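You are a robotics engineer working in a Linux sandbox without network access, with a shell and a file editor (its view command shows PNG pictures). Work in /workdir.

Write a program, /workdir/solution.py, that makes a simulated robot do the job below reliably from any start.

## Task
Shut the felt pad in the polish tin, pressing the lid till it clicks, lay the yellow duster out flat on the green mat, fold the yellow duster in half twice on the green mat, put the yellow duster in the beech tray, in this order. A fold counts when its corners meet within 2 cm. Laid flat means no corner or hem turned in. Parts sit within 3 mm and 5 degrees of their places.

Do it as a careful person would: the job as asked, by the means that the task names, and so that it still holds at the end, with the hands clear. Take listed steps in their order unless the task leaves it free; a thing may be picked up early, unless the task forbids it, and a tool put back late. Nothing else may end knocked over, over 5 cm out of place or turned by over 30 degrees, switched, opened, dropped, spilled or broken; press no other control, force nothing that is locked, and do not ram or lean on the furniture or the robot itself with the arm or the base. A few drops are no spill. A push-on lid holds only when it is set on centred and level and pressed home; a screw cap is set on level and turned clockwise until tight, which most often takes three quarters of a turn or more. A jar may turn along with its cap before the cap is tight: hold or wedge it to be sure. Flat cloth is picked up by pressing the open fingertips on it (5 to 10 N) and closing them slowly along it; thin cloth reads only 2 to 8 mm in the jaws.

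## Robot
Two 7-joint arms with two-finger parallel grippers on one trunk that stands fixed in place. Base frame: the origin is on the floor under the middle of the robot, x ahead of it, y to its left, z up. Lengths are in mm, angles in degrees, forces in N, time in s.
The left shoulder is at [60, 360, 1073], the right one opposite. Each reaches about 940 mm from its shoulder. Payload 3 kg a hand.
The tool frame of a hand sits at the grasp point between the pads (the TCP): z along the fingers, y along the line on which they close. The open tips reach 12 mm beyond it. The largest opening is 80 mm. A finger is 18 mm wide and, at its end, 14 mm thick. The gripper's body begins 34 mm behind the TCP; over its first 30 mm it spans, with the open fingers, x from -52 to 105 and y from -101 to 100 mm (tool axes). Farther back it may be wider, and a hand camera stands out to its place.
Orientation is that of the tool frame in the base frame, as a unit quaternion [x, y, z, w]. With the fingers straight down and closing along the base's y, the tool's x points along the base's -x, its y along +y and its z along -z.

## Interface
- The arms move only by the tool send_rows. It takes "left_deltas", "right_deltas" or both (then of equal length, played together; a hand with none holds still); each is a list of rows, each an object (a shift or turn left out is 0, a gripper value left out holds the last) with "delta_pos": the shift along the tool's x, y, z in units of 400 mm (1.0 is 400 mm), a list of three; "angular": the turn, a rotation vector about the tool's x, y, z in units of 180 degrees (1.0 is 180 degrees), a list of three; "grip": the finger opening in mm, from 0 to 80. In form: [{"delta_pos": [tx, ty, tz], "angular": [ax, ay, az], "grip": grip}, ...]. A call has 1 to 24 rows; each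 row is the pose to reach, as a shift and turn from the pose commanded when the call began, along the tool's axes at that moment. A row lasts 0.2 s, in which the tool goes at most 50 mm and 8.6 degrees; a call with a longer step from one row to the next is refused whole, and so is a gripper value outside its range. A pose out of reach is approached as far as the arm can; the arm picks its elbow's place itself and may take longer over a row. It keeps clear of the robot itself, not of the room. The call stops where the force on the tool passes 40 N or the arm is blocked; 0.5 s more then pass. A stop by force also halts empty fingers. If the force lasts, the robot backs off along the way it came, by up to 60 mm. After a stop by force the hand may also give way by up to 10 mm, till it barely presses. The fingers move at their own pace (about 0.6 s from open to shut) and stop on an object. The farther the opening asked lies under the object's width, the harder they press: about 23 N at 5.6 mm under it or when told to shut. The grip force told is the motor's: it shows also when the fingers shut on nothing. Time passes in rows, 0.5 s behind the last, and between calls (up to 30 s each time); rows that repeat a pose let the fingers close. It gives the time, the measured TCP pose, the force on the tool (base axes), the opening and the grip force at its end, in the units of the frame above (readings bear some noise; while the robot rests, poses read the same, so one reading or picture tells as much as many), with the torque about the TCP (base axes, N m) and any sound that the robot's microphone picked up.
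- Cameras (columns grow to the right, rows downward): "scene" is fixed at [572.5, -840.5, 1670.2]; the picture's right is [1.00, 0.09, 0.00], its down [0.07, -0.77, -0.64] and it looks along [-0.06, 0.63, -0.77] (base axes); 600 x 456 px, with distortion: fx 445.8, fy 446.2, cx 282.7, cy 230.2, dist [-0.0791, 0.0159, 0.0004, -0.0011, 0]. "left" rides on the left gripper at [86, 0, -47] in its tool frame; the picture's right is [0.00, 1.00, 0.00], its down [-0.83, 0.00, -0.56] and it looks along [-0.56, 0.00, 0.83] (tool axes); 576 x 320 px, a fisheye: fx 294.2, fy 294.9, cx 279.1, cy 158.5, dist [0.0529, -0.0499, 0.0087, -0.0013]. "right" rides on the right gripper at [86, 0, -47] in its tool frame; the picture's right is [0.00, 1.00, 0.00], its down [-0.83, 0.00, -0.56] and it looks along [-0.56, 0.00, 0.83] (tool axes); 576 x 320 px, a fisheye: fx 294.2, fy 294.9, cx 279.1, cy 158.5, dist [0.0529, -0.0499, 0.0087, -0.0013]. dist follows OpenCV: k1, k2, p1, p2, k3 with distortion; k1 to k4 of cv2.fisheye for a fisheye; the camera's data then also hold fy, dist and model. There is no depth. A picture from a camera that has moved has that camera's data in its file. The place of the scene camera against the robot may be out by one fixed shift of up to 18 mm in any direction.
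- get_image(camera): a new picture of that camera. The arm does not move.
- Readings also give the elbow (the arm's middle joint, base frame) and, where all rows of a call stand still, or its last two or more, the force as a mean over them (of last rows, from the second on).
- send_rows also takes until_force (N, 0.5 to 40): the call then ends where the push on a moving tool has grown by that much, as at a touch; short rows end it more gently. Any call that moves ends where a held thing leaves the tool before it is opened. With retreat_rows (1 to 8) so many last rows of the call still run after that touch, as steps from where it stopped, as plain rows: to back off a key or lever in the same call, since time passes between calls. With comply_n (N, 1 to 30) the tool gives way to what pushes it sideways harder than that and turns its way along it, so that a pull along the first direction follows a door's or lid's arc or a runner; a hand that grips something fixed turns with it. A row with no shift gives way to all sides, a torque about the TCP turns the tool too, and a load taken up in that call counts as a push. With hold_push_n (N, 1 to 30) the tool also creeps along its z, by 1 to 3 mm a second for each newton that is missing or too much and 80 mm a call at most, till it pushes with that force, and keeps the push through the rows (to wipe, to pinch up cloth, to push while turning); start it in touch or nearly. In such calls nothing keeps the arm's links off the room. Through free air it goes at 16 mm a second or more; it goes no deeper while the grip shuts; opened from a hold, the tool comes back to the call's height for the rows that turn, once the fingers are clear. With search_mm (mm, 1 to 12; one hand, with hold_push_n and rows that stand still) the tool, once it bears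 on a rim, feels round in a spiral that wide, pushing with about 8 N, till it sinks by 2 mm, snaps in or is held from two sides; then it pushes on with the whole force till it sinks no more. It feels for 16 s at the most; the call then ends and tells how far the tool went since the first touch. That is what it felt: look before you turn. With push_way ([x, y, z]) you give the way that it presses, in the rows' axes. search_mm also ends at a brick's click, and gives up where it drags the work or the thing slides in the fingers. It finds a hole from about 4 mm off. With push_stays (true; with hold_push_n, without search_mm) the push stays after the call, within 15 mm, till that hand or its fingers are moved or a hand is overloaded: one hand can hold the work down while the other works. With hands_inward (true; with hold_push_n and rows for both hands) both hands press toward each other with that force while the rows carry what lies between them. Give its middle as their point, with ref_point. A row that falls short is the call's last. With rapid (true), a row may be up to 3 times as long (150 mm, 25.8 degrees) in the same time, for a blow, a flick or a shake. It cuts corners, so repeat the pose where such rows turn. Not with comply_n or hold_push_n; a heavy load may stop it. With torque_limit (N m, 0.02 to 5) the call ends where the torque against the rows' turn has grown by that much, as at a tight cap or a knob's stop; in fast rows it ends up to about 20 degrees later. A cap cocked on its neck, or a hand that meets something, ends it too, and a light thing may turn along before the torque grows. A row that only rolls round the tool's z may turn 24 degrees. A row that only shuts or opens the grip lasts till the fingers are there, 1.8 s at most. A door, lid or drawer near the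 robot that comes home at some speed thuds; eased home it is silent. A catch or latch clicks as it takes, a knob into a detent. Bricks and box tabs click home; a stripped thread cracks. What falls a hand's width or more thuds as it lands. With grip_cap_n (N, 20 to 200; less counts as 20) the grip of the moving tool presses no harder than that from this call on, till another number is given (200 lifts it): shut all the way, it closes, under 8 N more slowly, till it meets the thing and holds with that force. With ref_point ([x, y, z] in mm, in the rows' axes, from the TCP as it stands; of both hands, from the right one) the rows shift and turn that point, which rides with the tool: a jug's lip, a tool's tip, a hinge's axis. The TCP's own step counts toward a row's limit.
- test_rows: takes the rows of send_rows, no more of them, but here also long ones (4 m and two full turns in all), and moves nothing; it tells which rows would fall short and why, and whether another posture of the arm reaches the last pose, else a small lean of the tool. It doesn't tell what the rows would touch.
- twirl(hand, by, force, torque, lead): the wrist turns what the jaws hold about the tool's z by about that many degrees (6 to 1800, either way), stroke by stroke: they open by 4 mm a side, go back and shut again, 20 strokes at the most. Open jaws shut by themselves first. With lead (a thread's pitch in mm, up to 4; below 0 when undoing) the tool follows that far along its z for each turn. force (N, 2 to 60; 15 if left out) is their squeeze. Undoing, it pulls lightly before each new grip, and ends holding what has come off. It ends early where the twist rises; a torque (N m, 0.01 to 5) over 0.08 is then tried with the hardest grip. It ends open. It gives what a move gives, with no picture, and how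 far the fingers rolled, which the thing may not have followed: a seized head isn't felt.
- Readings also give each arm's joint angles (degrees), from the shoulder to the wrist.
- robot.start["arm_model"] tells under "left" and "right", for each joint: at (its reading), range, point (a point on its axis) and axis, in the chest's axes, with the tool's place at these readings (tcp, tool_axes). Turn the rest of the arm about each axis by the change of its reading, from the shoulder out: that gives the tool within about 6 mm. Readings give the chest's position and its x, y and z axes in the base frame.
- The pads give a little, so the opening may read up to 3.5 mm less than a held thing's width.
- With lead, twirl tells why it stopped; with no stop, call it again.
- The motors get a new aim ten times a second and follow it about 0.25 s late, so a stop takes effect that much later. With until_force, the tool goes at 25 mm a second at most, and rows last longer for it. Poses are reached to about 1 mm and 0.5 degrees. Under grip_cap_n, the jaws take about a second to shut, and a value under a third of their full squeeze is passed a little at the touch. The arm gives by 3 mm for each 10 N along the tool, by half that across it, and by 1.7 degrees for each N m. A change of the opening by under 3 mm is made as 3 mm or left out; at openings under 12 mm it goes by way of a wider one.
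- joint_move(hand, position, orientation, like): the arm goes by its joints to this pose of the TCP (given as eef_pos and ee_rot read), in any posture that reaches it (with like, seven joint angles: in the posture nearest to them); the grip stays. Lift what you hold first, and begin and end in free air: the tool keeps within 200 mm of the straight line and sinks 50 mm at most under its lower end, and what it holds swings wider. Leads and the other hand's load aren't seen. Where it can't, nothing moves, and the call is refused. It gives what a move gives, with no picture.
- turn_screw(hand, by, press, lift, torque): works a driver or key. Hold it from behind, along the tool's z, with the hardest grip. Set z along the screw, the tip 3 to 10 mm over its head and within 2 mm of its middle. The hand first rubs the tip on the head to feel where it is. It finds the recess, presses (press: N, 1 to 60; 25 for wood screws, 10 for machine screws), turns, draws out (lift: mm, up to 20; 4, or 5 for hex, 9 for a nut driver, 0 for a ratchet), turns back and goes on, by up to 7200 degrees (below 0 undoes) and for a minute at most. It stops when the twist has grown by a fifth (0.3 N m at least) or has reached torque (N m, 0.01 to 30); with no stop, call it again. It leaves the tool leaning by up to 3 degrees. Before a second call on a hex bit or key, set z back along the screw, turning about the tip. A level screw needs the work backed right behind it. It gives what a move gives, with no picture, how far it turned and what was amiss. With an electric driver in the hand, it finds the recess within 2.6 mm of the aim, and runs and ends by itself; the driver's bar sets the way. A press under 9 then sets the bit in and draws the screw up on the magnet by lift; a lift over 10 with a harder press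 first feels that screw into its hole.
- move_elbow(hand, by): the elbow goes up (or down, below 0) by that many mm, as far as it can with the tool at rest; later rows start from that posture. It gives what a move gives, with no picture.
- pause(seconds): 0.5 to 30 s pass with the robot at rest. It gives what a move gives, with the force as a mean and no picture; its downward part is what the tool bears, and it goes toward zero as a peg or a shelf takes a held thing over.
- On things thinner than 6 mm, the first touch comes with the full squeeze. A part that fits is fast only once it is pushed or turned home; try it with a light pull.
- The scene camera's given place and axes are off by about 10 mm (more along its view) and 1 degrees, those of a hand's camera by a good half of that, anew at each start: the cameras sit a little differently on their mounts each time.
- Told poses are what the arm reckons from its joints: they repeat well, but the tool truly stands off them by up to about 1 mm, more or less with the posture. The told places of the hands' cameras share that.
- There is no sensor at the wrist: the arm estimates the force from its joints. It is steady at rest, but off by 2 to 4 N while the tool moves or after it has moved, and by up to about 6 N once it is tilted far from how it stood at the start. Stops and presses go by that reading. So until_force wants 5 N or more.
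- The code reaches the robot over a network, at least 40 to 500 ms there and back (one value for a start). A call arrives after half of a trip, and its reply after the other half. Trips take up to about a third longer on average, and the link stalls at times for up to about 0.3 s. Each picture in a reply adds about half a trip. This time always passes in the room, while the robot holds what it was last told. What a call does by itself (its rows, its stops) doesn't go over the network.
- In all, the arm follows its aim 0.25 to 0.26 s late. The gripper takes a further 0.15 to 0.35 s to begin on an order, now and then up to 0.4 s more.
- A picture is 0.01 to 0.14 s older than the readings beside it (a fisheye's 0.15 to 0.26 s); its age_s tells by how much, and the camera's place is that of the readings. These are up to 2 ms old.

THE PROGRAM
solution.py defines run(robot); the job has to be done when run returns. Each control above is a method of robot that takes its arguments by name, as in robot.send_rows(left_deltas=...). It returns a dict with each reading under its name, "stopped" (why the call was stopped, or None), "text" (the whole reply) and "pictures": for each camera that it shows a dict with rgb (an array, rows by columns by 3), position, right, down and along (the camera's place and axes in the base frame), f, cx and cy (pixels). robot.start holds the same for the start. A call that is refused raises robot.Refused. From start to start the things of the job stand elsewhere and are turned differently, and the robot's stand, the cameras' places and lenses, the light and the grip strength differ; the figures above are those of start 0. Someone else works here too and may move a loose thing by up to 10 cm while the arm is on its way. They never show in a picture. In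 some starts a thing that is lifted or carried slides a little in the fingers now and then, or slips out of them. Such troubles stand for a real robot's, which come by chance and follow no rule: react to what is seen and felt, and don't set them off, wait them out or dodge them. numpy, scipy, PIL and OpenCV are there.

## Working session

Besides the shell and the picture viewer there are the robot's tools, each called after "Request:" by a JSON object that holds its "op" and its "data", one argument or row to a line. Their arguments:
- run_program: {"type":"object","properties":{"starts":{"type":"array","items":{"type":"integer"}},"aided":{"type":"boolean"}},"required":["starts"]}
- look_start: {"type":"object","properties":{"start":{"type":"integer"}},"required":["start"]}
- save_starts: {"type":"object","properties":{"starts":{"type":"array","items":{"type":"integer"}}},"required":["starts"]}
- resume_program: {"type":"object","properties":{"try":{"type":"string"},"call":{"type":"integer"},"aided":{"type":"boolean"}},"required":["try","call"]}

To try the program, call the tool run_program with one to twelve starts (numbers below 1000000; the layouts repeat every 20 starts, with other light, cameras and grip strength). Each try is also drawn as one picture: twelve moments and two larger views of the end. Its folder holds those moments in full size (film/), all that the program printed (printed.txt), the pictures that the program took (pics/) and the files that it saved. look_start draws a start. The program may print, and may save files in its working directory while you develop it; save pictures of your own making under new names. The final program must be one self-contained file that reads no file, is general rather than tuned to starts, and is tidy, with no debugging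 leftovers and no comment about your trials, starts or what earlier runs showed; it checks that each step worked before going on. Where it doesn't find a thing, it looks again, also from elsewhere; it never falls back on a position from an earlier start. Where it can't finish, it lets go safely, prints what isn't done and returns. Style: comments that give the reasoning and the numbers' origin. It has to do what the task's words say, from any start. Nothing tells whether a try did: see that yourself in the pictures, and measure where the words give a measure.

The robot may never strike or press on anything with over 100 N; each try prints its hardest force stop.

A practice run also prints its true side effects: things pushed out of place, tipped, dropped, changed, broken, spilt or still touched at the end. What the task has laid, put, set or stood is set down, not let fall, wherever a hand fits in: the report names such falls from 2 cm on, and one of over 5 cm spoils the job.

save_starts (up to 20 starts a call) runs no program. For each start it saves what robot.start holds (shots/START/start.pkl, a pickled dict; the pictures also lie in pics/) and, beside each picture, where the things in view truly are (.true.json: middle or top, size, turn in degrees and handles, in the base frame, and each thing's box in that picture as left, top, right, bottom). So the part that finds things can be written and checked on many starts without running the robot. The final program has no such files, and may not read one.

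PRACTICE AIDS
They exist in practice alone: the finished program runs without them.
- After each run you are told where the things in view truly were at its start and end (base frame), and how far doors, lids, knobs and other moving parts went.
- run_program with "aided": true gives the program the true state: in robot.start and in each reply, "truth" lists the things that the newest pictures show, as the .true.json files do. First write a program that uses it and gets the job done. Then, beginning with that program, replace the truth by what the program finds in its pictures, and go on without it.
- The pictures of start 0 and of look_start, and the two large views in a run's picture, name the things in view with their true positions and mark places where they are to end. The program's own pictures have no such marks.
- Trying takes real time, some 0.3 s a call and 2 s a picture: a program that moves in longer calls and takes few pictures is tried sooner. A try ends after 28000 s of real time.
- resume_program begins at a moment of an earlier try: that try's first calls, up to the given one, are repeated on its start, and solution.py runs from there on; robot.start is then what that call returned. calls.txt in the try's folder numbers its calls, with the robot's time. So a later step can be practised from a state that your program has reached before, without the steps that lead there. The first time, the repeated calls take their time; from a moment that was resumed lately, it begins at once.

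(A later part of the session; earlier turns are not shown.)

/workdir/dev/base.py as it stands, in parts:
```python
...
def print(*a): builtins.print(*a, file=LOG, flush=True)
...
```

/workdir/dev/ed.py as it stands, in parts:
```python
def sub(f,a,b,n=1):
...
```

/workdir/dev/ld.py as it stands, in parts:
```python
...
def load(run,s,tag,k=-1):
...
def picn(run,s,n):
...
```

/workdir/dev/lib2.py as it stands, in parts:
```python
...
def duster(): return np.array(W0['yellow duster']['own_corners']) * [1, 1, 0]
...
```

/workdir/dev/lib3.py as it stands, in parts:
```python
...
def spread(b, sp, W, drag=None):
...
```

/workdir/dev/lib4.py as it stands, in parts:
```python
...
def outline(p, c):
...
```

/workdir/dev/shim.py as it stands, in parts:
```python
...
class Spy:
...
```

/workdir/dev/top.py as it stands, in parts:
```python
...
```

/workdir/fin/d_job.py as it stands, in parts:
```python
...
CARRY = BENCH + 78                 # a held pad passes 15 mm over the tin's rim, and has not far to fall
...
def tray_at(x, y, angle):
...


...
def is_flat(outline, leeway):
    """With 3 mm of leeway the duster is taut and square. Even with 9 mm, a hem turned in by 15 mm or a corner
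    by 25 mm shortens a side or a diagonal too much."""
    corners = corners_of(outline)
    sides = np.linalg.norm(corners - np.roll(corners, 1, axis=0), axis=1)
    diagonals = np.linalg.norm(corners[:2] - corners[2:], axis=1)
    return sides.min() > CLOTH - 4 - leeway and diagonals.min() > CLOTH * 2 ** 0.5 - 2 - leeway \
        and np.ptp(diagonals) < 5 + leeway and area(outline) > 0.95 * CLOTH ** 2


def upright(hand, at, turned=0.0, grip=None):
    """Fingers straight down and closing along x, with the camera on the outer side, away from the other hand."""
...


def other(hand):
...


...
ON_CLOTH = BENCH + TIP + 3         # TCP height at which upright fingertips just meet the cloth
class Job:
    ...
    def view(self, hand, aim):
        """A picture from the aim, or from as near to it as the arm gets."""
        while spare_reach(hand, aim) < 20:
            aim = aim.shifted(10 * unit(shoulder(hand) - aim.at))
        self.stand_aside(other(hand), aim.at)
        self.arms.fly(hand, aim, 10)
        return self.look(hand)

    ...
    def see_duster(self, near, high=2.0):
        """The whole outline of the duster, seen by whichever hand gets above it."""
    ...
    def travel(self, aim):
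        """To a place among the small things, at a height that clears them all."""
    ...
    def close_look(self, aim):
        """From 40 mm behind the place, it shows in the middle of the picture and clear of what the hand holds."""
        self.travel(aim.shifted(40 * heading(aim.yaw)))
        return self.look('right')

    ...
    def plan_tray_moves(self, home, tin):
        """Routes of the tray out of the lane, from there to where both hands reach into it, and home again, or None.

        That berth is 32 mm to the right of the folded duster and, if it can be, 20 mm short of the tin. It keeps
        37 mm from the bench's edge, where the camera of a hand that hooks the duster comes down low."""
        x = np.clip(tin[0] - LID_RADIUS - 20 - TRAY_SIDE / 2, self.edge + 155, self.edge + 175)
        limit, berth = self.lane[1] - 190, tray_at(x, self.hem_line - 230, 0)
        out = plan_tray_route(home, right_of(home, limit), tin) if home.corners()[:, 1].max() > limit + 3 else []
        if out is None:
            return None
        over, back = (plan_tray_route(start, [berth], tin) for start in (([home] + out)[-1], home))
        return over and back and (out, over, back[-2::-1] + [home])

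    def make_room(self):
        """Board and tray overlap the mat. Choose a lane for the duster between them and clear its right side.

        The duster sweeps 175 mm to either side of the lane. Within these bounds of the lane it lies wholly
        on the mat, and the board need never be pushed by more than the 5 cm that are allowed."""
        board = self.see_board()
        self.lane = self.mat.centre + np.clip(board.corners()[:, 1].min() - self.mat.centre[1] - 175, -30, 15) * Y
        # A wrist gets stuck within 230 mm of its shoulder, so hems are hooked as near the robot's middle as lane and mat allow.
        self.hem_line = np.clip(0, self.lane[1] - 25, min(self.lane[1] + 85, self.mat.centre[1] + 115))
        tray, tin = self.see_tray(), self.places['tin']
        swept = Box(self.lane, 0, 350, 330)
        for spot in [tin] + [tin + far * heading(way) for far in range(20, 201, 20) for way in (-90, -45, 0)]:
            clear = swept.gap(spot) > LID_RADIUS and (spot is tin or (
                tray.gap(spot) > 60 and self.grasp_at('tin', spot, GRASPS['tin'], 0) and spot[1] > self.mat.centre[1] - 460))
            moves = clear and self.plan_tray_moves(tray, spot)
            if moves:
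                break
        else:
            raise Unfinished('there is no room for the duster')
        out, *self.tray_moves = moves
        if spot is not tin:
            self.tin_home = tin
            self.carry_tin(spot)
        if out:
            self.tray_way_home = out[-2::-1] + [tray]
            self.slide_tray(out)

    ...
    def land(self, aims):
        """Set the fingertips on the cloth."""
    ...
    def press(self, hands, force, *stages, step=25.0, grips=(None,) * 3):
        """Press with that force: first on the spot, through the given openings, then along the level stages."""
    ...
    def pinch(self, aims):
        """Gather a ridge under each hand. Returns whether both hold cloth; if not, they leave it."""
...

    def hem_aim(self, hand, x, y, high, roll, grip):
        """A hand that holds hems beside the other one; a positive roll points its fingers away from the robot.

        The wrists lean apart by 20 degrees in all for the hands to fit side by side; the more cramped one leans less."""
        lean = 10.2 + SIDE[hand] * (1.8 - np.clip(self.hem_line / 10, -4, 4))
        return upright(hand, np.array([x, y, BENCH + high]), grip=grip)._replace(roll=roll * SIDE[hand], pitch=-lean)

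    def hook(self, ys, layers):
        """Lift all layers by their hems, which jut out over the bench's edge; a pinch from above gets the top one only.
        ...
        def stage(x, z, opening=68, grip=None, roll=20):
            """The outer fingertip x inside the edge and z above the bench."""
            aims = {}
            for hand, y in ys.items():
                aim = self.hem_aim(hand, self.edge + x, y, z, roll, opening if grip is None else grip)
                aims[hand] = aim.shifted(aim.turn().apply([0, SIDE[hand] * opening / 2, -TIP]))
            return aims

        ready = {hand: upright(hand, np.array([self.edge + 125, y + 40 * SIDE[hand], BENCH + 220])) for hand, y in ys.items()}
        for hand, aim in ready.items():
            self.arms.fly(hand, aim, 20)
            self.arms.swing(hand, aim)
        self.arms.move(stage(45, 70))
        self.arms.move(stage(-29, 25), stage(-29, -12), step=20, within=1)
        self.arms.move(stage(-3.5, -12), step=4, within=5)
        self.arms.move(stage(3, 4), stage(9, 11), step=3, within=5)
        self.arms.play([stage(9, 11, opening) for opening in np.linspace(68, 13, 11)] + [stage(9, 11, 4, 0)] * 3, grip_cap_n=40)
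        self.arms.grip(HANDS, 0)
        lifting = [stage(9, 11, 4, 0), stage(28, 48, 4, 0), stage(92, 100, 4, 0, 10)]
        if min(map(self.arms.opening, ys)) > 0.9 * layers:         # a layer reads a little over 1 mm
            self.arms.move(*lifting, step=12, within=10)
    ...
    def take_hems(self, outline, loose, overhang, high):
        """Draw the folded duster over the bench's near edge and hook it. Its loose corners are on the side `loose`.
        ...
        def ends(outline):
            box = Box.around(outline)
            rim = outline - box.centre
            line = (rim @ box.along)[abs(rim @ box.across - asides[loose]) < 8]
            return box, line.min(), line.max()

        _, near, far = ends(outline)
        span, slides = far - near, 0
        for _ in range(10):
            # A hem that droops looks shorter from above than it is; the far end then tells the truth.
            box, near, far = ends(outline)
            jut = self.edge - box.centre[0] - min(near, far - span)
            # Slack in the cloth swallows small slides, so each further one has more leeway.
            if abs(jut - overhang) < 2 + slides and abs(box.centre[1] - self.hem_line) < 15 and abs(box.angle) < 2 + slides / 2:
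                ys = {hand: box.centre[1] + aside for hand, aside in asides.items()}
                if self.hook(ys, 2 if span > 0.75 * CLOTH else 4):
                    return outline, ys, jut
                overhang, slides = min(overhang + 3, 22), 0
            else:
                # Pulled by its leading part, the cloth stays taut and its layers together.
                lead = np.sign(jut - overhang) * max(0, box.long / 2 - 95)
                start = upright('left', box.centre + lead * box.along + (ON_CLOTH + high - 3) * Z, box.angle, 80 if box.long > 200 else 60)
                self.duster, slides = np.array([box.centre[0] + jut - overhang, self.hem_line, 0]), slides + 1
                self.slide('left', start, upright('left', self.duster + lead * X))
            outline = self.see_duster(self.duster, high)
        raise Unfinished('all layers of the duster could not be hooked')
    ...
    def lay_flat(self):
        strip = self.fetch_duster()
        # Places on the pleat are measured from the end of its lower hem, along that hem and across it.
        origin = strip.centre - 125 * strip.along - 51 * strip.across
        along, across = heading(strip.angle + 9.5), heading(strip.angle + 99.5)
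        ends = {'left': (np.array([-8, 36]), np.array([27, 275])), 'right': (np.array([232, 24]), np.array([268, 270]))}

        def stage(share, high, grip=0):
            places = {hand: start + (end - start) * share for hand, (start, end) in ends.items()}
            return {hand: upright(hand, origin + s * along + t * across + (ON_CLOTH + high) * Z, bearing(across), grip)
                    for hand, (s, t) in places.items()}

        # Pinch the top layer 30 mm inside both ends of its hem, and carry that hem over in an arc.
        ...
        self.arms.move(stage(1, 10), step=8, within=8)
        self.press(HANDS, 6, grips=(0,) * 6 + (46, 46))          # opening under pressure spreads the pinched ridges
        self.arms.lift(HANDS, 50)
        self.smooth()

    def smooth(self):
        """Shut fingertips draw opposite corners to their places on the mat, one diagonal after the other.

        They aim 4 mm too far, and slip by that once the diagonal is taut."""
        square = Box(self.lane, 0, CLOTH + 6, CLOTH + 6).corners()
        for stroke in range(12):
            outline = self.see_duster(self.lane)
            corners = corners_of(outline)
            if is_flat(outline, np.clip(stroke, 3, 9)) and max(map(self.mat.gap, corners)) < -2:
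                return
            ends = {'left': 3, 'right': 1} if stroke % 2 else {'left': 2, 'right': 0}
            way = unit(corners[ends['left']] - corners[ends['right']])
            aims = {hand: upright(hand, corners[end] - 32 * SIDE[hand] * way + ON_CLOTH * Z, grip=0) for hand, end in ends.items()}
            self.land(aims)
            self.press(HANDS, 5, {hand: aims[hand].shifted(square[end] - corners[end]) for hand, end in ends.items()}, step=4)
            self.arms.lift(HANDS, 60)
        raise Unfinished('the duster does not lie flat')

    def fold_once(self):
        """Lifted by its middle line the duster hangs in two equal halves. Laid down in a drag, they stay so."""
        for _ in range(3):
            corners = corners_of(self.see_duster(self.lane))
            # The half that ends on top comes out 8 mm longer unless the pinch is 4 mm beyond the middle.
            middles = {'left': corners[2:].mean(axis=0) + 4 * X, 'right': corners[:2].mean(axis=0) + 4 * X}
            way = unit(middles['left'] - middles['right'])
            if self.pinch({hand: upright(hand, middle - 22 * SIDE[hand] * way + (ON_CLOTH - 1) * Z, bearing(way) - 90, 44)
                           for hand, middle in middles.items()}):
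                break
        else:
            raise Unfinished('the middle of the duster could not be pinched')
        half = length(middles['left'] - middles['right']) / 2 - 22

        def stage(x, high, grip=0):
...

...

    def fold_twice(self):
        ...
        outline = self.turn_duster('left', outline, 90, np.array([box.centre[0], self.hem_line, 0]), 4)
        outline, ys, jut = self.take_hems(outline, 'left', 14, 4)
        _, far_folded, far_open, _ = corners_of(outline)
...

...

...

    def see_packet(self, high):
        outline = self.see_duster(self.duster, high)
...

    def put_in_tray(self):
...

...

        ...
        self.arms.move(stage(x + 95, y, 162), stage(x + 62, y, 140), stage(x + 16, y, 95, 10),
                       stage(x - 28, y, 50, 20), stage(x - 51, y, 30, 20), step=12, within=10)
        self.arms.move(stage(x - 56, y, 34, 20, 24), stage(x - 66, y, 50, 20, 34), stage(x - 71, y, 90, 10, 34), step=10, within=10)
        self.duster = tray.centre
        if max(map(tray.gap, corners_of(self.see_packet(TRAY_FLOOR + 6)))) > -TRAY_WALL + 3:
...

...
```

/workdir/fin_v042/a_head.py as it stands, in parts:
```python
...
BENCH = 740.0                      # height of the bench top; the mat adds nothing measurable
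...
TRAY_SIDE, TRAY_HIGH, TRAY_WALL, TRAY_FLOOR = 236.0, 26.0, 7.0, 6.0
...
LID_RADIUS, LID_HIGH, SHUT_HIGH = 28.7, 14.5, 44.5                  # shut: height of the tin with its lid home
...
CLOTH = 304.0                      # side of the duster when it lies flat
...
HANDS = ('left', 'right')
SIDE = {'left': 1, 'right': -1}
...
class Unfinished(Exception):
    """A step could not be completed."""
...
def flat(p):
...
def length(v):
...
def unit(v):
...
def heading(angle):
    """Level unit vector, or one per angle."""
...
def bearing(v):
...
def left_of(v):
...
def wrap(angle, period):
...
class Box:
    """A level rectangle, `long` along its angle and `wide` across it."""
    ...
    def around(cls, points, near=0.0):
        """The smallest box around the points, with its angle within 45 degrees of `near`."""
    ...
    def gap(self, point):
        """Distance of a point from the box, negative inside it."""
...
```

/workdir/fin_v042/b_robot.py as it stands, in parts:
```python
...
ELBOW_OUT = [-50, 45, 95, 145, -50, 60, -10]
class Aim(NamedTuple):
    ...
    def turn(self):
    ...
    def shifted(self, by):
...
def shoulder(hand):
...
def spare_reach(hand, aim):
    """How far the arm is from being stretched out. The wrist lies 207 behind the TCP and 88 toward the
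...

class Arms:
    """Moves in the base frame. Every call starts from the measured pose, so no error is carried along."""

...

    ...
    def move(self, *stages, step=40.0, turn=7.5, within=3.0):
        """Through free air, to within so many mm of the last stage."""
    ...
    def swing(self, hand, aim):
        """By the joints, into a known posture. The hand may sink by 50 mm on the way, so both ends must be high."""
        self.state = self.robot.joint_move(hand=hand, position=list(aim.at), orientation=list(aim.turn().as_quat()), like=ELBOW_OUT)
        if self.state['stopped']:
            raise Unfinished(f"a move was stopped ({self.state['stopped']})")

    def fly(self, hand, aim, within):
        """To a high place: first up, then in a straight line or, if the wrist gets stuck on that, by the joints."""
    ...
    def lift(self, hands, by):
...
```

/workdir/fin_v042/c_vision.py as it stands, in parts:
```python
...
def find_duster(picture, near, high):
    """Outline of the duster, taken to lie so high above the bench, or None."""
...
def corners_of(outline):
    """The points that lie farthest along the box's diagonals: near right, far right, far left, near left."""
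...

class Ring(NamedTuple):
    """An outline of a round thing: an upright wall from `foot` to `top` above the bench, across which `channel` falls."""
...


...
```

```bash
cd /workdir; python dev/rep.py 044 | grep "^223" | cut -c1-520; for s in 215 221 230 223 213; do grep -h "put_in_tray n=" runs/044_start$s/log.txt | sed 's/F\[[^]]*\]//g' | cut -c1-200; done; python dev/top.py 044 212:40 212:43 214:39 214:42 216:41 216:44 221:40 221:43 224:42 224:45 230:39 230:42
```

```text
223  p33flat[264,419,396,0.94] p34flat[283,414,418,0.98] p35flat[291,438,405,0.98] p36flat[290,425,418,0.98] p37flat[292,438,408,0.99] p38flat[292,429,417,0.99] p39flat[291,438,409,1.0] p40flat[291,428,418,0.99] p41flat[292,438,409,1.0] p42flat[291,427,418,0.98] p43flat[292,438,408,1.0] p44flat[292,429,418,0.99] p45flat[292,429,418,0.99] p46h[4,1] p47h[4,1] p48h[4,1] p49h[4,1] hook[2.6, 2.4] hook[2.6, 2.4] p52Q9 p53Q8 p56Q8 p57Q8 hook[4.6, 4.3] hook[4.6, 4.3] SHORT#429see_duster/fly SHORT#430see_duster/fly SHORT#43
#299 t=552.6 put_in_tray n=20  l [519.1, -228.4, 948.3]  o4.7 q[5, 58, 63, 85, -49, 55, -15] r [519.3, -336.1, 949.5]  o4.3 q[-91, 53, 95, 139, -57, 63, -48]   
#300 t=558.0 put_in_tray n=23  l [373.5, -227.7, 771.0]  o5.6 q[23, 53, 40, 104, -92, 32, 33] r [372.1, -335.6, 771.1]  o4.3 q[-97, 54, 62, 163, -131, 38, -8]   
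#301 t=561.9 put_in_tray n=8  l [352.1, -227.6, 829.0]  o34.4 q[14, 50, 50, 109, -74, 33, 19] r [353.9, -335.7, 830.5]  o34.4 q[0, 7, -8, 153, -146, -12, 48]   
#308 t=493.9 put_in_tray n=20  l [519.2, -181.9, 948.1]  o4.2 q[-1, 55, 65, 92, -49, 57, -15] r [519.0, -287.8, 951.2]  o4.2 q[-86, 56, 94, 138, -57, 62, -43]   
#309 t=499.4 put_in_tray n=24  l [372.4, -181.8, 773.0]  o4.2 q[17, 50, 43, 112, -92, 35, 33] r [372.8, -289.7, 771.1]  o4.2 q[-89, 57, 62, 162, -131, 38, -2]   
#310 t=502.9 put_in_tray n=8  l [353.4, -181.2, 828.4]  o34.1 q[8, 47, 52, 116, -73, 35, 19] r [353.2, -289.0, 829.4]  o34.3 q[-16, 8, 11, 155, -135, -10, 40]   
#290 t=519.1 put_in_tray n=20  l [513.6, -182.0, 948.9]  o4.2 q[-1, 54, 65, 93, -50, 56, -15] r [513.6, -290.3, 950.6]  o4.2 q[-87, 54, 95, 139, -55, 60, -44]   
#291 t=524.9 put_in_tray n=24  l [369.5, -182.1, 772.3]  o4.2 q[17, 50, 43, 112, -92, 35, 33] r [369.1, -289.3, 771.4]  o4.5 q[-88, 55, 62, 162, -132, 37, 0]   
#292 t=528.5 put_in_tray n=8  l [348.7, -181.6, 828.5]  o34.3 q[9, 46, 52, 117, -74, 35, 20] r [348.9, -290.7, 828.7]  o33.6 q[-21, 7, 15, 156, -132, -10, 36]   
#423 t=688.2 put_in_tray n=20  l [571.1, -226.4, 947.2]  o4.2 q[8, 63, 62, 73, -49, 60, -22] r [570.7, -334.5, 949.5]  o4.1 q[-81, 52, 89, 129, -56, 63, -50]   
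#424 t=693.5 put_in_tray n=23  l [424.1, -227.0, 772.0]  o4.4 q[19, 57, 41, 100, -90, 32, 25] r [424.0, -334.1, 772.3]  o4.2 q[-88, 54, 62, 155, -124, 35, -9]   
#425 t=697.9 put_in_tray n=8  l [404.2, -226.6, 829.0]  o34.4 q[11, 54, 51, 104, -72, 35, 11] r [404.1, -335.1, 828.0]  o34.2 q[18, 14, -28, 145, -133, -17, 37]   
#303 t=479.8 put_in_tray n=20  l [600.2, -183.2, 948.7]  o4.4 q[4, 62, 64, 73, -51, 65, -24] r [597.7, -292.1, 949.8]  o4.2 q[-73, 53, 85, 124, -53, 61, -48]   
#304 t=485.0 put_in_tray n=23  l [453.8, -184.4, 773.5]  o4.6 q[12, 56, 44, 103, -90, 36, 21] r [453.3, -291.2, 771.1]  o4.2 q[-76, 54, 60, 149, -121, 31, -4]   
#305 t=487.2 put_in_tray n=8  l [432.6, -182.9, 827.6]  o33.7 q[4, 54, 54, 107, -73, 39, 8] r [433.4, -291.7, 829.9]  o34.1 q[-85, 40, 73, 156, -86, 27, -25]   
```

View /workdir/viz/a.png

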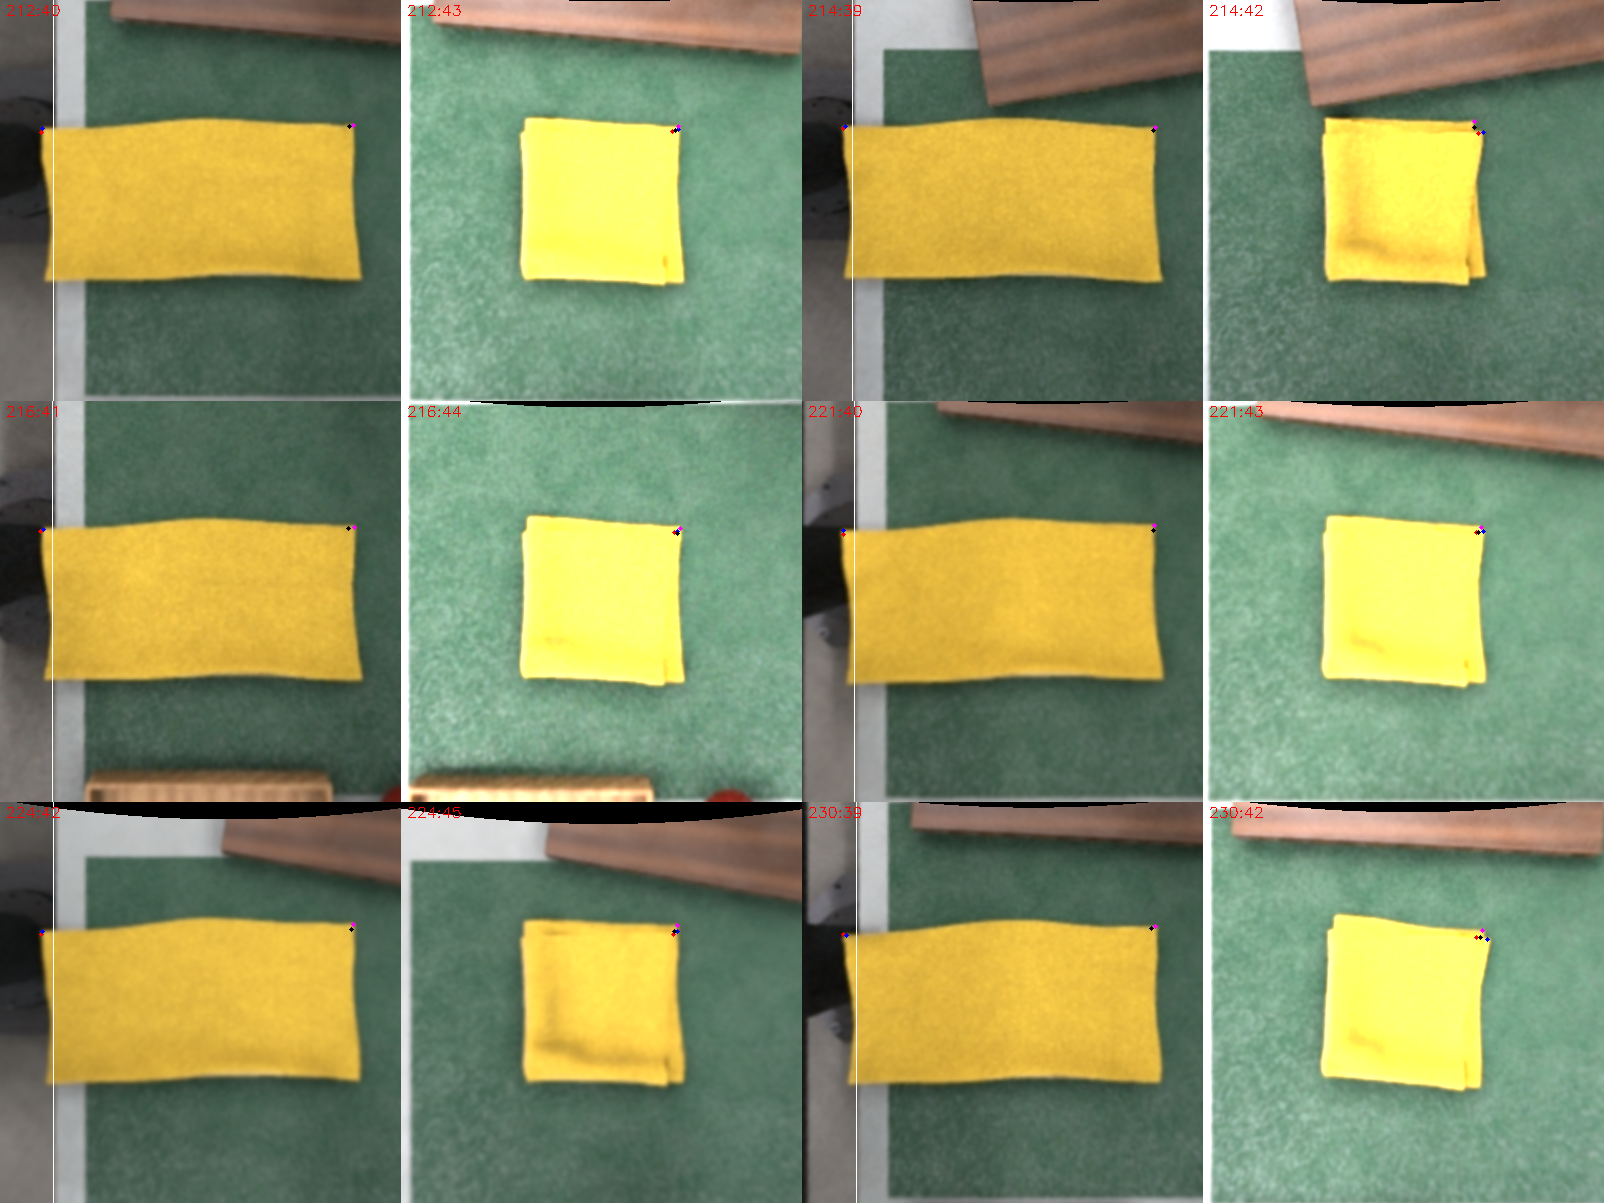

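```bash
cd /workdir; python dev/top.py 044 223:33 223:34 223:35 223:36 223:37 223:38 223:44 223:46; grep -h "smooth/press\|PIC p3[3-7]" runs/044_start223/log.txt | head -14 | cut -c1-220
```

```text
#169 PIC p33_smooth-see_duster right ([[399, 6, 741], [663, -3, 741], [693, -292, 741], [393, -293, 741]], 0.94, 754.0)
#172 t=252.1 smooth/press n=12 {'hold_push_n': 5} l [673.5, 0.2, 754.3] F[-3, -1, 6] o0.0 r [406.4, -260.0, 753.9] F[2, -1, 5] o0.0   
#180 PIC p34_smooth-see_duster right ([[415, 23, 741], [698, 9, 741], [691, -285, 741], [388, -271, 741]], 0.98, 748.0)
#184 t=270.8 smooth/press n=12 {'hold_push_n': 5} l [406.5, 0.8, 754.1] F[1, 2, 6] o0.0 r [673.4, -260.3, 754.4] F[-2, 1, 5] o0.0   
#192 PIC p35_smooth-see_duster right ([[381, 23, 741], [672, 12, 741], [695, -283, 741], [388, -277, 741]], 0.98, 753.0)
#195 t=287.9 smooth/press n=9 {'hold_push_n': 5} l [673.2, 1.5, 754.3] F[-1, 1, 6] o0.0 r [405.9, -260.0, 754.1] F[2, 1, 6] o0.0   
#203 PIC p36_smooth-see_duster right ([[406, 27, 741], [695, 7, 741], [691, -288, 741], [387, -275, 741]], 0.98, 747.0)
#207 t=307.3 smooth/press n=9 {'hold_push_n': 5} l [407.9, 1.2, 754.0] F[4, 0, 5] o0.0 r [673.3, -261.2, 754.5] F[-1, -2, 4] o0.0   
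#215 PIC p37_smooth-see_duster right ([[385, 24, 741], [677, 10, 741], [695, -286, 741], [387, -277, 741]], 0.99, 752.0)
#218 t=324.2 smooth/press n=8 {'hold_push_n': 5} l [672.0, 2.3, 754.2] F[-2, 1, 5] o0.0 r [407.6, -259.7, 754.1] F[1, 3, 6] o0.0   
#229 t=342.0 smooth/press n=8 {'hold_push_n': 5} l [408.3, 1.5, 754.0] F[2, 0, 6] o0.0 r [672.5, -261.4, 754.4] F[-2, -3, 6] o0.0   
#240 t=359.8 smooth/press n=8 {'hold_push_n': 5} l [672.6, 0.9, 754.2] F[-2, 0, 4] o0.0 r [405.8, -260.8, 754.3] F[1, 1, 2] o0.0   
#252 t=380.1 smooth/press n=9 {'hold_push_n': 5} l [407.1, 0.3, 754.2] F[2, 1, 3] o0.0 r [672.9, -261.1, 754.6] F[0, -3, 3] o0.0   
#263 t=398.6 smooth/press n=9 {'hold_push_n': 5} l [672.8, 1.8, 754.1] F[-4, 1, 8] o0.0 r [406.4, -260.0, 754.2] F[1, 2, 6] o0.0   
```

View /workdir/viz/a.png

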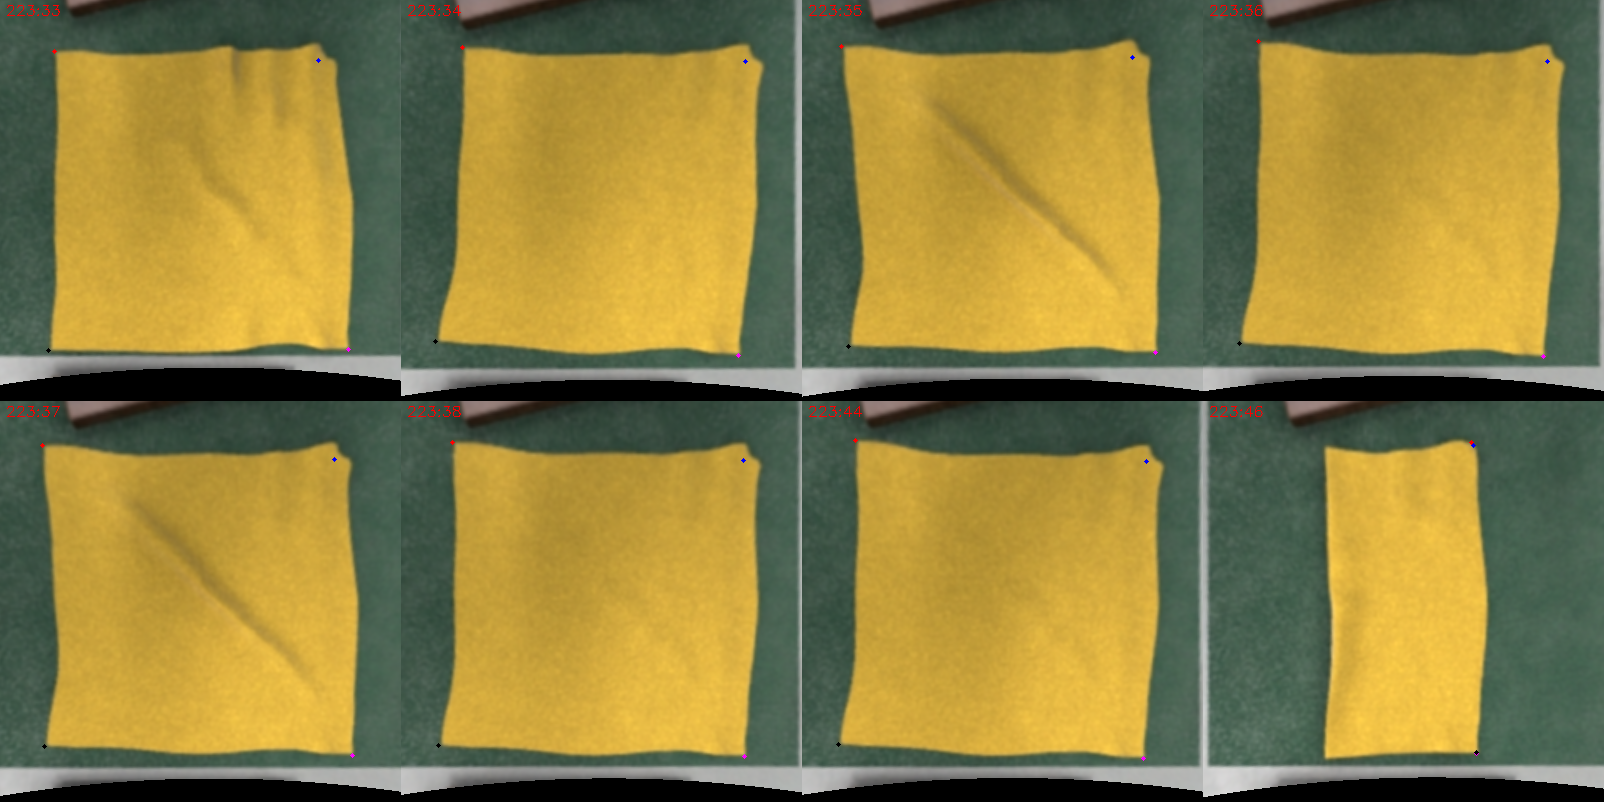

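```bash
cd /workdir; cat > dev/t22.py <<'EOF'
exec(open('/workdir/dev/ld.py').read())
def tips(outline,depth=8):
    box=Box.around(outline); out=[]
    for c,(a,b) in zip(corners_of(outline),((-1,-1),(1,-1),(1,1),(-1,1))):
        way=unit(a*box.along+b*box.across); near=outline[(c-outline)@way<depth]
        out.append(np.ptp(near@left_of(way)))
    return np.array(out)
rows=[]
for run in sys.argv[1:]:
  for d in sorted(glob.glob(f'/workdir/runs/{run}_start*')):
    s=int(d.split('start')[-1]); k=0
    for f in sorted(glob.glob(d+'/p*smooth-see_duster.pkl')+glob.glob(d+'/p*lay_flat-see_duster.pkl')):
        n=int(f.split('/')[-1][1:3]); pic,tr=picn(run,s,n); t=tr['yellow duster']
        o=find_duster(pic,flat(t['centre']),2); c=corners_of(o); T=np.array(t['own_corners'])*[1,1,0]; m=c.mean(0)
        w=tips(o)
        for i in range(4):
            j=np.argmin(np.linalg.norm(T-c[i],axis=1)); off=(c[i]-T[j])@unit(c[i]-m)
            rows.append((w[i],off,length(c[i]-T[j]),k,i,s,n,int(run)))
        k+=1
R=np.array(rows); np.save('/tmp/tips.npy',R)
for k0 in (0,1,2):
    S=R[R[:,3]==k0] if k0<2 else R[R[:,3]>=2]
    good=S[S[:,2]<6]; print(k0,len(S),'good width pct',np.percentile(good[:,0],[5,50,95,100]))
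for r in R[(R[:,2]>=6)|(R[:,0]>25)]: print(r)
EOF
python dev/t22.py 040 041 042 043 044
```

```text
0 188 good width pct [14.8 19.1 25.1 28.7]
1 188 good width pct [17.  19.1 21.2 35.1]
2 284 good width pct [15.5 19.1 20.2 23.3]
[ 27.6  -1.1   3.6   0.    1.  122.   33.   41. ]
[ 28.7  -3.2   4.5   0.    1.  128.   33.   41. ]
[ 27.7  -1.2   2.    0.    1.  133.   34.   41. ]
[ 25.5  -0.7   1.6   0.    1.  140.   22.   42. ]
[ 14.8   7.    7.1   0.    2.  140.   22.   42. ]
[ 14.8   6.7  10.1   0.    2.  142.   24.   42. ]
[ 31.8   1.4   4.9   1.    2.  142.   25.   42. ]
[ 19.1   1.   14.5   0.    1.  143.   24.   42. ]
[ 25.5   5.1  18.4   0.    2.  143.   24.   42. ]
[ 35.1  -2.1   3.6   1.    2.  143.   25.   42. ]
[ 15.9   6.3   6.4   0.    2.  145.   25.   42. ]
[ 20.2   3.   11.5   0.    2.  147.   24.   42. ]
[ 20.2   4.9  14.2   0.    2.  151.   22.   42. ]
[ 20.2   1.3  13.1   0.    2.  157.   24.   42. ]
[ 11.6   7.8  14.9   0.    1.  200.   31.   43. ]
[ 14.8  11.1  14.6   0.    2.  200.   31.   43. ]
[ 27.6  -1.7   2.1   0.    1.  202.   33.   43. ]
[ 26.5  -1.    2.1   0.    2.  202.   33.   43. ]
[ 13.8   9.1  13.7   0.    2.  203.   33.   43. ]
[ 27.6  -1.    5.    0.    1.  208.   33.   43. ]
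[ 21.2  10.2  22.4   0.    2.  209.   33.   43. ]
[ 25.5  -2.5   2.5   1.    1.  210.   35.   43. ]
[ 12.7  13.6  15.3   0.    1.  213.   34.   44. ]
[ 17.   11.3  14.2   0.    2.  213.   34.   44. ]
[ 17.   13.3  13.4   0.    2.  214.   31.   44. ]
[ 22.3   6.4  17.7   0.    2.  217.   36.   44. ]
[ 28.6  -1.3   2.    0.    2.  218.   33.   44. ]
[ 19.1  -1.5   9.2   0.    2.  221.   33.   44. ]
[ 34.   -0.8   4.6   1.    2.  221.   34.   44. ]
[ 40.3  13.4  16.5   0.    2.  223.   33.   44. ]
[ 37.1  13.8  16.4   1.    2.  223.   34.   44. ]
[ 36.1  14.   16.7   2.    2.  223.   35.   44. ]
[ 37.1  12.7  14.9   3.    2.  223.   36.   44. ]
[ 37.1  13.   17.5   4.    2.  223.   37.   44. ]
[ 37.1  12.7  14.6   5.    2.  223.   38.   44. ]
[ 37.1  13.1  18.    6.    2.  223.   39.   44. ]
[ 35.   13.8  15.7   7.    2.  223.   40.   44. ]
[ 36.1  13.2  18.    8.    2.  223.   41.   44. ]
[ 36.1  12.7  15.3   9.    2.  223.   42.   44. ]
[ 37.1  12.2  17.   10.    2.  223.   43.   44. ]
[ 37.1  11.9  13.   11.    2.  223.   44.   44. ]
[ 25.5   0.8   9.6   0.    2.  224.   35.   44. ]
[ 27.6  -0.7   0.7   0.    1.  230.   33.   44. ]
[ 14.8   6.1   7.5   0.    2.  230.   33.   44. ]
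```

```bash
cd /workdir; python - <<'EOF'
exec(open('/workdir/dev/ed.py').read())
# berth
sub(J,"""        That berth is 32 mm to the right of the folded duster and, if it can be, 20 mm short of the tin. It keeps
        37 mm from the bench's edge, where the camera of a hand that hooks the duster comes down low.\"\"\"
        x = np.clip(tin[0] - LID_RADIUS - 20 - TRAY_SIDE / 2, self.edge + 155, self.edge + 175)
        limit, berth = self.lane[1] - 190, tray_at(x, self.hem_line - 230, 0)
""","""        That berth is 32 mm to the right of the folded duster. It keeps 37 mm from the bench's edge, where the camera
        of a hand that hooks the duster comes down low; nearer than x = 470 the right elbow would fold up fully.\"\"\"
        berths = [tray_at(max(self.edge + 155, 470) + forward, self.hem_line - 230, 0) for forward in (30, 20, 10, 0)]
        berth = next((berth for berth in berths if berth.gap(tin) > LID_RADIUS + 15), berths[-1])
        limit = self.lane[1] - 190
""")
sub(J,"np.clip(0, self.lane[1] - 25,","np.clip(20, self.lane[1] - 25,")
sub(J,"""                       stage(x - 28, y, 50, 20), stage(x - 51, y, 30, 20), step=12, within=10)
        self.arms.move(stage(x - 56, y, 34, 20, 24), stage(x - 66, y, 50, 20, 34), stage(x - 71, y, 90, 10, 34), step=10, within=10)
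""","""                       stage(x - 25, y, 50, 20), stage(x - 47, y, 30, 20), step=12, within=10)
        self.arms.move(stage(x - 52, y, 34, 20, 24), stage(x - 62, y, 50, 20, 34), stage(x - 55, y, 80, 10, 34), step=10, within=10)
        self.arms.move(stage(x + 40, y + 40, 160, 0, 34), step=20, within=20)
""")
# swing
sub(B,'''        """By the joints, into a known posture. The hand may sink by 50 mm on the way, so both ends must be high."""
        self.state = self.robot.joint_move(hand=hand, position=list(aim.at), orientation=list(aim.turn().as_quat()), like=ELBOW_OUT)
''','''        """By the joints, into a known posture, if there is a way. The hand may sink by 50 mm, so both ends must be high."""
        try:
            self.state = self.robot.joint_move(hand=hand, position=list(aim.at), orientation=list(aim.turn().as_quat()), like=ELBOW_OUT)
        except self.robot.Refused:
            return                 # nothing has moved; the next move shows whether the present posture will do
''')
sub(J,"""        ready = {hand: upright(hand, np.array([self.edge + 125, y + 40 * SIDE[hand], BENCH + 220])) for hand, y in ys.items()}
        for hand, aim in ready.items():
            self.arms.fly(hand, aim, 20)
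            self.arms.swing(hand, aim)
""","""        # The elbows swing out while the hands are well apart, and once more when they have come together.
        for place in ([170, 150, 260], [125, 40, 220]):
            for hand, y in ys.items():
                ready = upright(hand, np.array([self.edge, y, BENCH]) + place * np.array([1, SIDE[hand], 1]))
                self.arms.fly(hand, ready, 20)
                self.arms.swing(hand, ready)
""")
# close look
sub(B,'''class Arms:
''','''def within_reach(hand, aim):
    while spare_reach(hand, aim) < 15:
        aim = aim.shifted(5 * unit(shoulder(hand) - aim.at))
    return aim


class Arms:
''')
sub(J,"""        while spare_reach(hand, aim) < 20:
            aim = aim.shifted(10 * unit(shoulder(hand) - aim.at))
""","""        aim = within_reach(hand, aim)
""")
sub(J,"""        self.travel(aim.shifted(40 * heading(aim.yaw)))
""","""        self.travel(within_reach('right', aim._replace(at=flat(aim.at) + 40 * heading(aim.yaw) + CARRY * Z)))
""")
# per-hand ends
sub(J,"""        Returns its outline, the hands' y, and how far it jutted out.\"\"\"""","""        Returns its outline and, for each hand, its y and how far the hems jutted out there.\"\"\"""")
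sub(J,"""            box = Box.around(outline)
            rim = outline - box.centre
            line = (rim @ box.along)[abs(rim @ box.across - asides[loose]) < 8]
            return box, line.min(), line.max()

        _, near, far = ends(outline)
        span, slides = far - near, 0
        for _ in range(10):
            # A hem that droops looks shorter from above than it is; the far end then tells the truth.
            box, near, far = ends(outline)
            jut = self.edge - box.centre[0] - min(near, far - span)
""","""            \"\"\"The x of the duster's two ends in line with each hand.\"\"\"
            box = Box.around(outline)
            return {hand: outline[abs((outline - box.centre) @ box.across - aside) < 8, 0] for hand, aside in asides.items()}

        spans, slides = {hand: np.ptp(xs) for hand, xs in ends(outline).items()}, 0
        for _ in range(10):
            # A hem that droops looks shorter from above than it is; the far end then tells the truth.
            juts = {hand: self.edge - min(xs.min(), xs.max() - spans[hand]) for hand, xs in ends(outline).items()}
            box, jut = Box.around(outline), juts[loose]
""")
sub(J,"""                if self.hook(ys, 2 if span > 0.75 * CLOTH else 4):
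                    return outline, ys, jut
""","""                if self.hook(ys, 2 if spans[loose] > 0.75 * CLOTH else 4):
                    return outline, ys, juts
""")
s=open(J).read()
a=s.index("        outline, ys, jut = self.take_hems(outline, 'left'"); b=s.index('    def see_packet')
s=s[:a]+'''        outline, ys, juts = self.take_hems(outline, 'left', 14, 4)
        _, far_folded, far_open, _ = corners_of(outline)
        skew = far_open[1] - 12 - ys['left']           # the left hand holds 12 mm inside the loose corners
        # The hems lead and end in the jaws' depth: 13 mm beyond the TCP, and as much again as they jutted out.
        ends = {'left': far_open[0] - 13 - juts['left'], 'right': far_folded[0] - 13 - juts['right']}

        def stage(x, high, roll, grip=0):
            return {hand: self.hem_aim(hand, ends[hand] + x, y + 2.5 * SIDE[hand] + skew, high, roll, grip) for hand, y in ys.items()}

        # The fingers roll over with the hems, and leave them by opening and going on.
        self.arms.move(stage(-130, 120, 0), stage(-60, 100, -10), stage(-8, 55, -20), stage(0, 30, -20), step=20, within=2)
        self.arms.move(stage(7, 32, -20, 20), stage(22, 45, -20, 30), stage(35, 90, -15, 30), step=10, within=10)
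        self.duster = far_open - CLOTH / 4 * (X + Y)

'''+s[b:]
a=s.index("    def smooth(self)"); b=s.index('    def fold_once')
s=s[:a]+'''    def smooth(self):
        """Shut fingertips draw opposite corners to their places on the mat, one diagonal after the other.

        They aim 4 mm too far, and slip by that once the diagonal is taut. What is turned in is only dragged along by
        this, so every third time a corner is lifted instead: one that looks blunt or, later, the one most out of place."""
        square = Box(self.lane, 0, CLOTH + 6, CLOTH + 6).corners()
        for stroke in range(15):
            outline = self.see_duster(self.lane)
            corners, blunt = corners_of(outline), blunt_corners(outline)
            if not blunt and is_flat(outline, np.clip(stroke, 3, 9)) and max(map(self.mat.gap, corners)) < -2:
                return
            if stroke % 3 == 2 and (blunt or stroke > 6):
                self.shake_out(corners, blunt[0] if blunt else np.argmax(np.linalg.norm(square - corners, axis=1)))
                continue
            ends = {'left': 3, 'right': 1} if stroke % 2 else {'left': 2, 'right': 0}
            way = unit(corners[ends['left']] - corners[ends['right']])
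            aims = {hand: upright(hand, corners[end] - 32 * SIDE[hand] * way + ON_CLOTH * Z, grip=0) for hand, end in ends.items()}
            self.land(aims)
            self.press(HANDS, 5, {hand: aims[hand].shifted(square[end] - corners[end]) for hand, end in ends.items()}, step=4)
            self.arms.lift(HANDS, 60)
        raise Unfinished('the duster does not lie flat')

    def shake_out(self, corners, end):
        """A corner falls open when the cloth is lifted beside it, and trails behind when that is set down toward the middle."""
        hand, inward = 'left' if end >= 2 else 'right', unit(corners.mean(axis=0) - corners[end])
        aim = upright(hand, corners[end] + 55 * inward + (ON_CLOTH - 1) * Z, wrap(bearing(inward), 180), 40)
        if self.pinch({hand: aim}):
            self.arms.move(*({hand: aim._replace(grip=0).shifted(far * inward + high * Z)}
                             for far, high in ((0, 70), (10, 50), (50, 10))), step=10, within=8)
            self.spread([hand])

'''+s[b:]
open(J,'w').write(s)
sub(J,"""        self.press(HANDS, 6, grips=(0,) * 6 + (46, 46))          # opening under pressure spreads the pinched ridges
        self.arms.lift(HANDS, 50)
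""","""        self.spread(HANDS)
""")
sub(J,"""    def hem_aim(""",'''    def spread(self, hands):
        """Opening under pressure flattens the pinched ridges."""
        self.press(hands, 6, grips=(0,) * 6 + (46, 46))
        self.arms.lift(hands, 50)

    def hem_aim(''')
sub(J,'''    """With 3 mm of leeway the duster is taut and square. Even with 9 mm, a hem turned in by 15 mm or a corner
    by 25 mm shortens a side or a diagonal too much."""''','''    """With 3 mm of leeway the duster is taut and square. Even with 9 mm, a hem turned in by 15 mm shortens a side too much."""''')
sub(V,'''class Ring(NamedTuple):''','''def blunt_corners(outline):
    """Which corners are turned in. 8 mm from its tip a right angle is 16 mm wide, and blur adds up to 7 mm."""
    corners = corners_of(outline)
    ways = [unit(corner - corners.mean(axis=0)) for corner in corners]
    return [index for index, (corner, way) in enumerate(zip(corners, ways))
            if np.ptp(outline[(corner - outline) @ way < 8] @ left_of(way)) > 27]


class Ring(NamedTuple):''')
EOF
cat > dev/var.py <<'EOF'

def _resumed(robot):
    global SPY
    SPY = Spy(robot); job = Job(SPY)
    for k, v in STATE.items(): setattr(job, k, Box(v[1]['centre'], v[1]['angle'], v[1]['long'], v[1]['wide']) if isinstance(v, tuple) else v)
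    TASK(job)
run = _resumed
EOF
cat > dev/res.py <<'EOF'
"""python dev/res.py RUN START N 'code' : build a solution that resumes with the state saved at picture N"""
import sys,pickle,os,numpy as np
run,s,n,code=sys.argv[1:5]
st=pickle.load(open(f'/workdir/runs/{run}_start{s}/s{int(n):02d}.pk','rb'))
os.system('cd /workdir; sh dev/mk.sh fin/a_head.py fin/b_robot.py fin/c_vision.py fin/d_job.py dev/shim.py dev/var.py')
open('/workdir/solution.py','a').write(f'\nSTATE = pickle.loads({pickle.dumps(st)!r})\ndef TASK(job):\n    {code}\n')
EOF
python dev/res.py 044 223 33 "job.smooth()"; grep -n "^#16[6-9]" runs/044_start223/log.txt | cut -c1-150; sed -n 165,171p runs/044_start223/calls.txt | cut -c1-120
```

```text
134:#166 t=241.0 fly/rise n=2  r [639.7, -258.8, 879.8] F[-1, -1, 0] o45.6   
135:#167 t=243.3 see_duster/fly n=8  r [539.5, -128.2, 1109.9] F[0, 0, -1] o79.8   
136:#169 PIC p33_smooth-see_duster right ([[399, 6, 741], [663, -3, 741], [693, -292, 741], [393, -293, 741]], 0.94, 754.0)
165 239.9 s send_rows
166 241.0 s send_rows
167 243.3 s send_rows
168 244.5 s pause
169 244.7 s get_image
170 247.8 s send_rows
171 249.0 s send_rows
```

Request:
{"op": "resume_program", "data": {
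  "try": "044_start223",
  "call": 167,
  "aided": true
}}

```text
start 223: the program crashed; ended at 592 s after 177 calls; force stops 0; side effects: none; picture: runs/045_start223/film.png
truly, at the start (base frame, mm): polish tin middle [797.0, -227.0, 760.0], turned -96.0 degrees; felt pad middle [684.0, -434.0, 749.0], turned 109.0 degrees; red tin lid middle [732.0, -544.0, 748.0], turned -136.0 degrees; yellow duster middle [570.0, 139.0, 765.0], its own corners [[476.0, 42.0, 761.0], [407.0, 86.0, 761.0], [666.0, 239.0, 774.0], [735.0, 188.0, 761.0]], 38% lying open; green mat top [538.0, -100.0, 740.0], turned -90.0 degrees; beech tray top [509.0, -421.0, 746.0], turned -93.0 degrees; polished walnut board middle [570.0, 139.0, 750.0], turned -69.0 degrees; beech tray middle [509.0, -421.0, 753.0], turned -93.0 degrees; raised ash panel middle [563.0, 385.0, 808.0], turned -90.0 degrees; raised ash panel middle [633.0, 385.0, 808.0], turned -90.0 degrees; oak end rail middle [418.0, 360.0, 750.0], turned -91.0 degrees; oak double grooved rail middle [418.0, 430.0, 750.0], turned -88.0 degrees
truly, at the end (base frame, mm): polish tin middle [799.0, -227.0, 760.0], turned -97.0 degrees; felt pad middle [800.0, -227.0, 770.0], turned 125.0 degrees; red tin lid middle [799.0, -227.0, 778.0], turned -143.0 degrees; yellow duster middle [558.0, -113.0, 742.0], its own corners [[406.0, 38.0, 741.0], [644.0, -22.0, 741.0], [714.0, -252.0, 742.0], [408.0, -258.0, 741.0]], 86% lying open; green mat top [538.0, -100.0, 740.0], turned -90.0 degrees; beech tray top [509.0, -438.0, 746.0], turned -90.0 degrees; polished walnut board middle [569.0, 166.0, 750.0], turned -76.0 degrees; beech tray middle [509.0, -438.0, 753.0], turned -90.0 degrees; raised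 ash panel middle [633.0, 385.0, 808.0], turned -90.0 degrees; raised ash panel middle [563.0, 385.0, 808.0], turned -90.0 degrees
Traceback (most recent call last):
  File "solution.py", line 1360, in _resumed
    TASK(job)
    ~~~~^^^^^
  File "solution.py", line 1365, in TASK
    job.smooth()
    ~~~~~~~~~~^^
  File "solution.py", line 1194, in smooth
    raise Unfinished('the duster does not lie flat')
<run_path>.Unfinished: the duster does not lie flat
```

```bash
cd /workdir; python dev/rep.py 045 | cut -c1-700; python dev/top.py 045 223:1 223:3 223:4 223:5 223:6 223:7 223:9 223:10 223:12 223:13 223:14 223:15; grep "shake_out" runs/045_start223/log.txt | head -8 | cut -c1-200
```

```text
223  p01flat[264,419,396,0.94] p02flat[283,414,418,0.97] p03flat[291,438,407,0.98] p04flat[234,424,325,0.86] p05flat[243,439,325,0.86] p06flat[290,416,418,0.97] p07flat[236,417,326,0.85] p08flat[281,414,417,0.94] p09flat[298,437,415,0.98] p10flat[236,423,325,0.85] p11flat[247,435,330,0.87] p12flat[294,420,420,0.97] p13flat[242,416,339,0.85] p14flat[290,418,418,0.97] p15flat[300,438,416,0.97] 
#30 t=299.8 shake_out/pinch n=2  l [638.4, -12.5, 754.0] F[-1, 2, 4] o2.6   
#31 t=303.9 smooth/shake_out n=17  l [601.9, -49.6, 761.8] F[-1, 1, -3] o2.6   
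#33 t=308.3 shake_out/spread n=2  l [601.6, -49.1, 803.0] F[0, 1, -2] o46.3   
#66 t=375.4 shake_out/pinch n=2  l [662.7, -22.1, 754.3] F[0, 0, 3] o2.5   
#67 t=379.2 smooth/shake_out n=16  l [623.6, -55.9, 760.8] F[-1, -1, -2] o2.5   
#69 t=383.0 shake_out/spread n=2  l [623.2, -55.5, 802.2] F[0, 0, 0] o46.3   
#70 t=383.8 shake_out/spread n=1  l [624.0, -57.2, 805.6] F[1, 2, -3] o46.3   
#103 t=443.0 shake_out/pinch n=2  l [643.1, -15.0, 754.2] F[1, 1, 5] o2.5   
```

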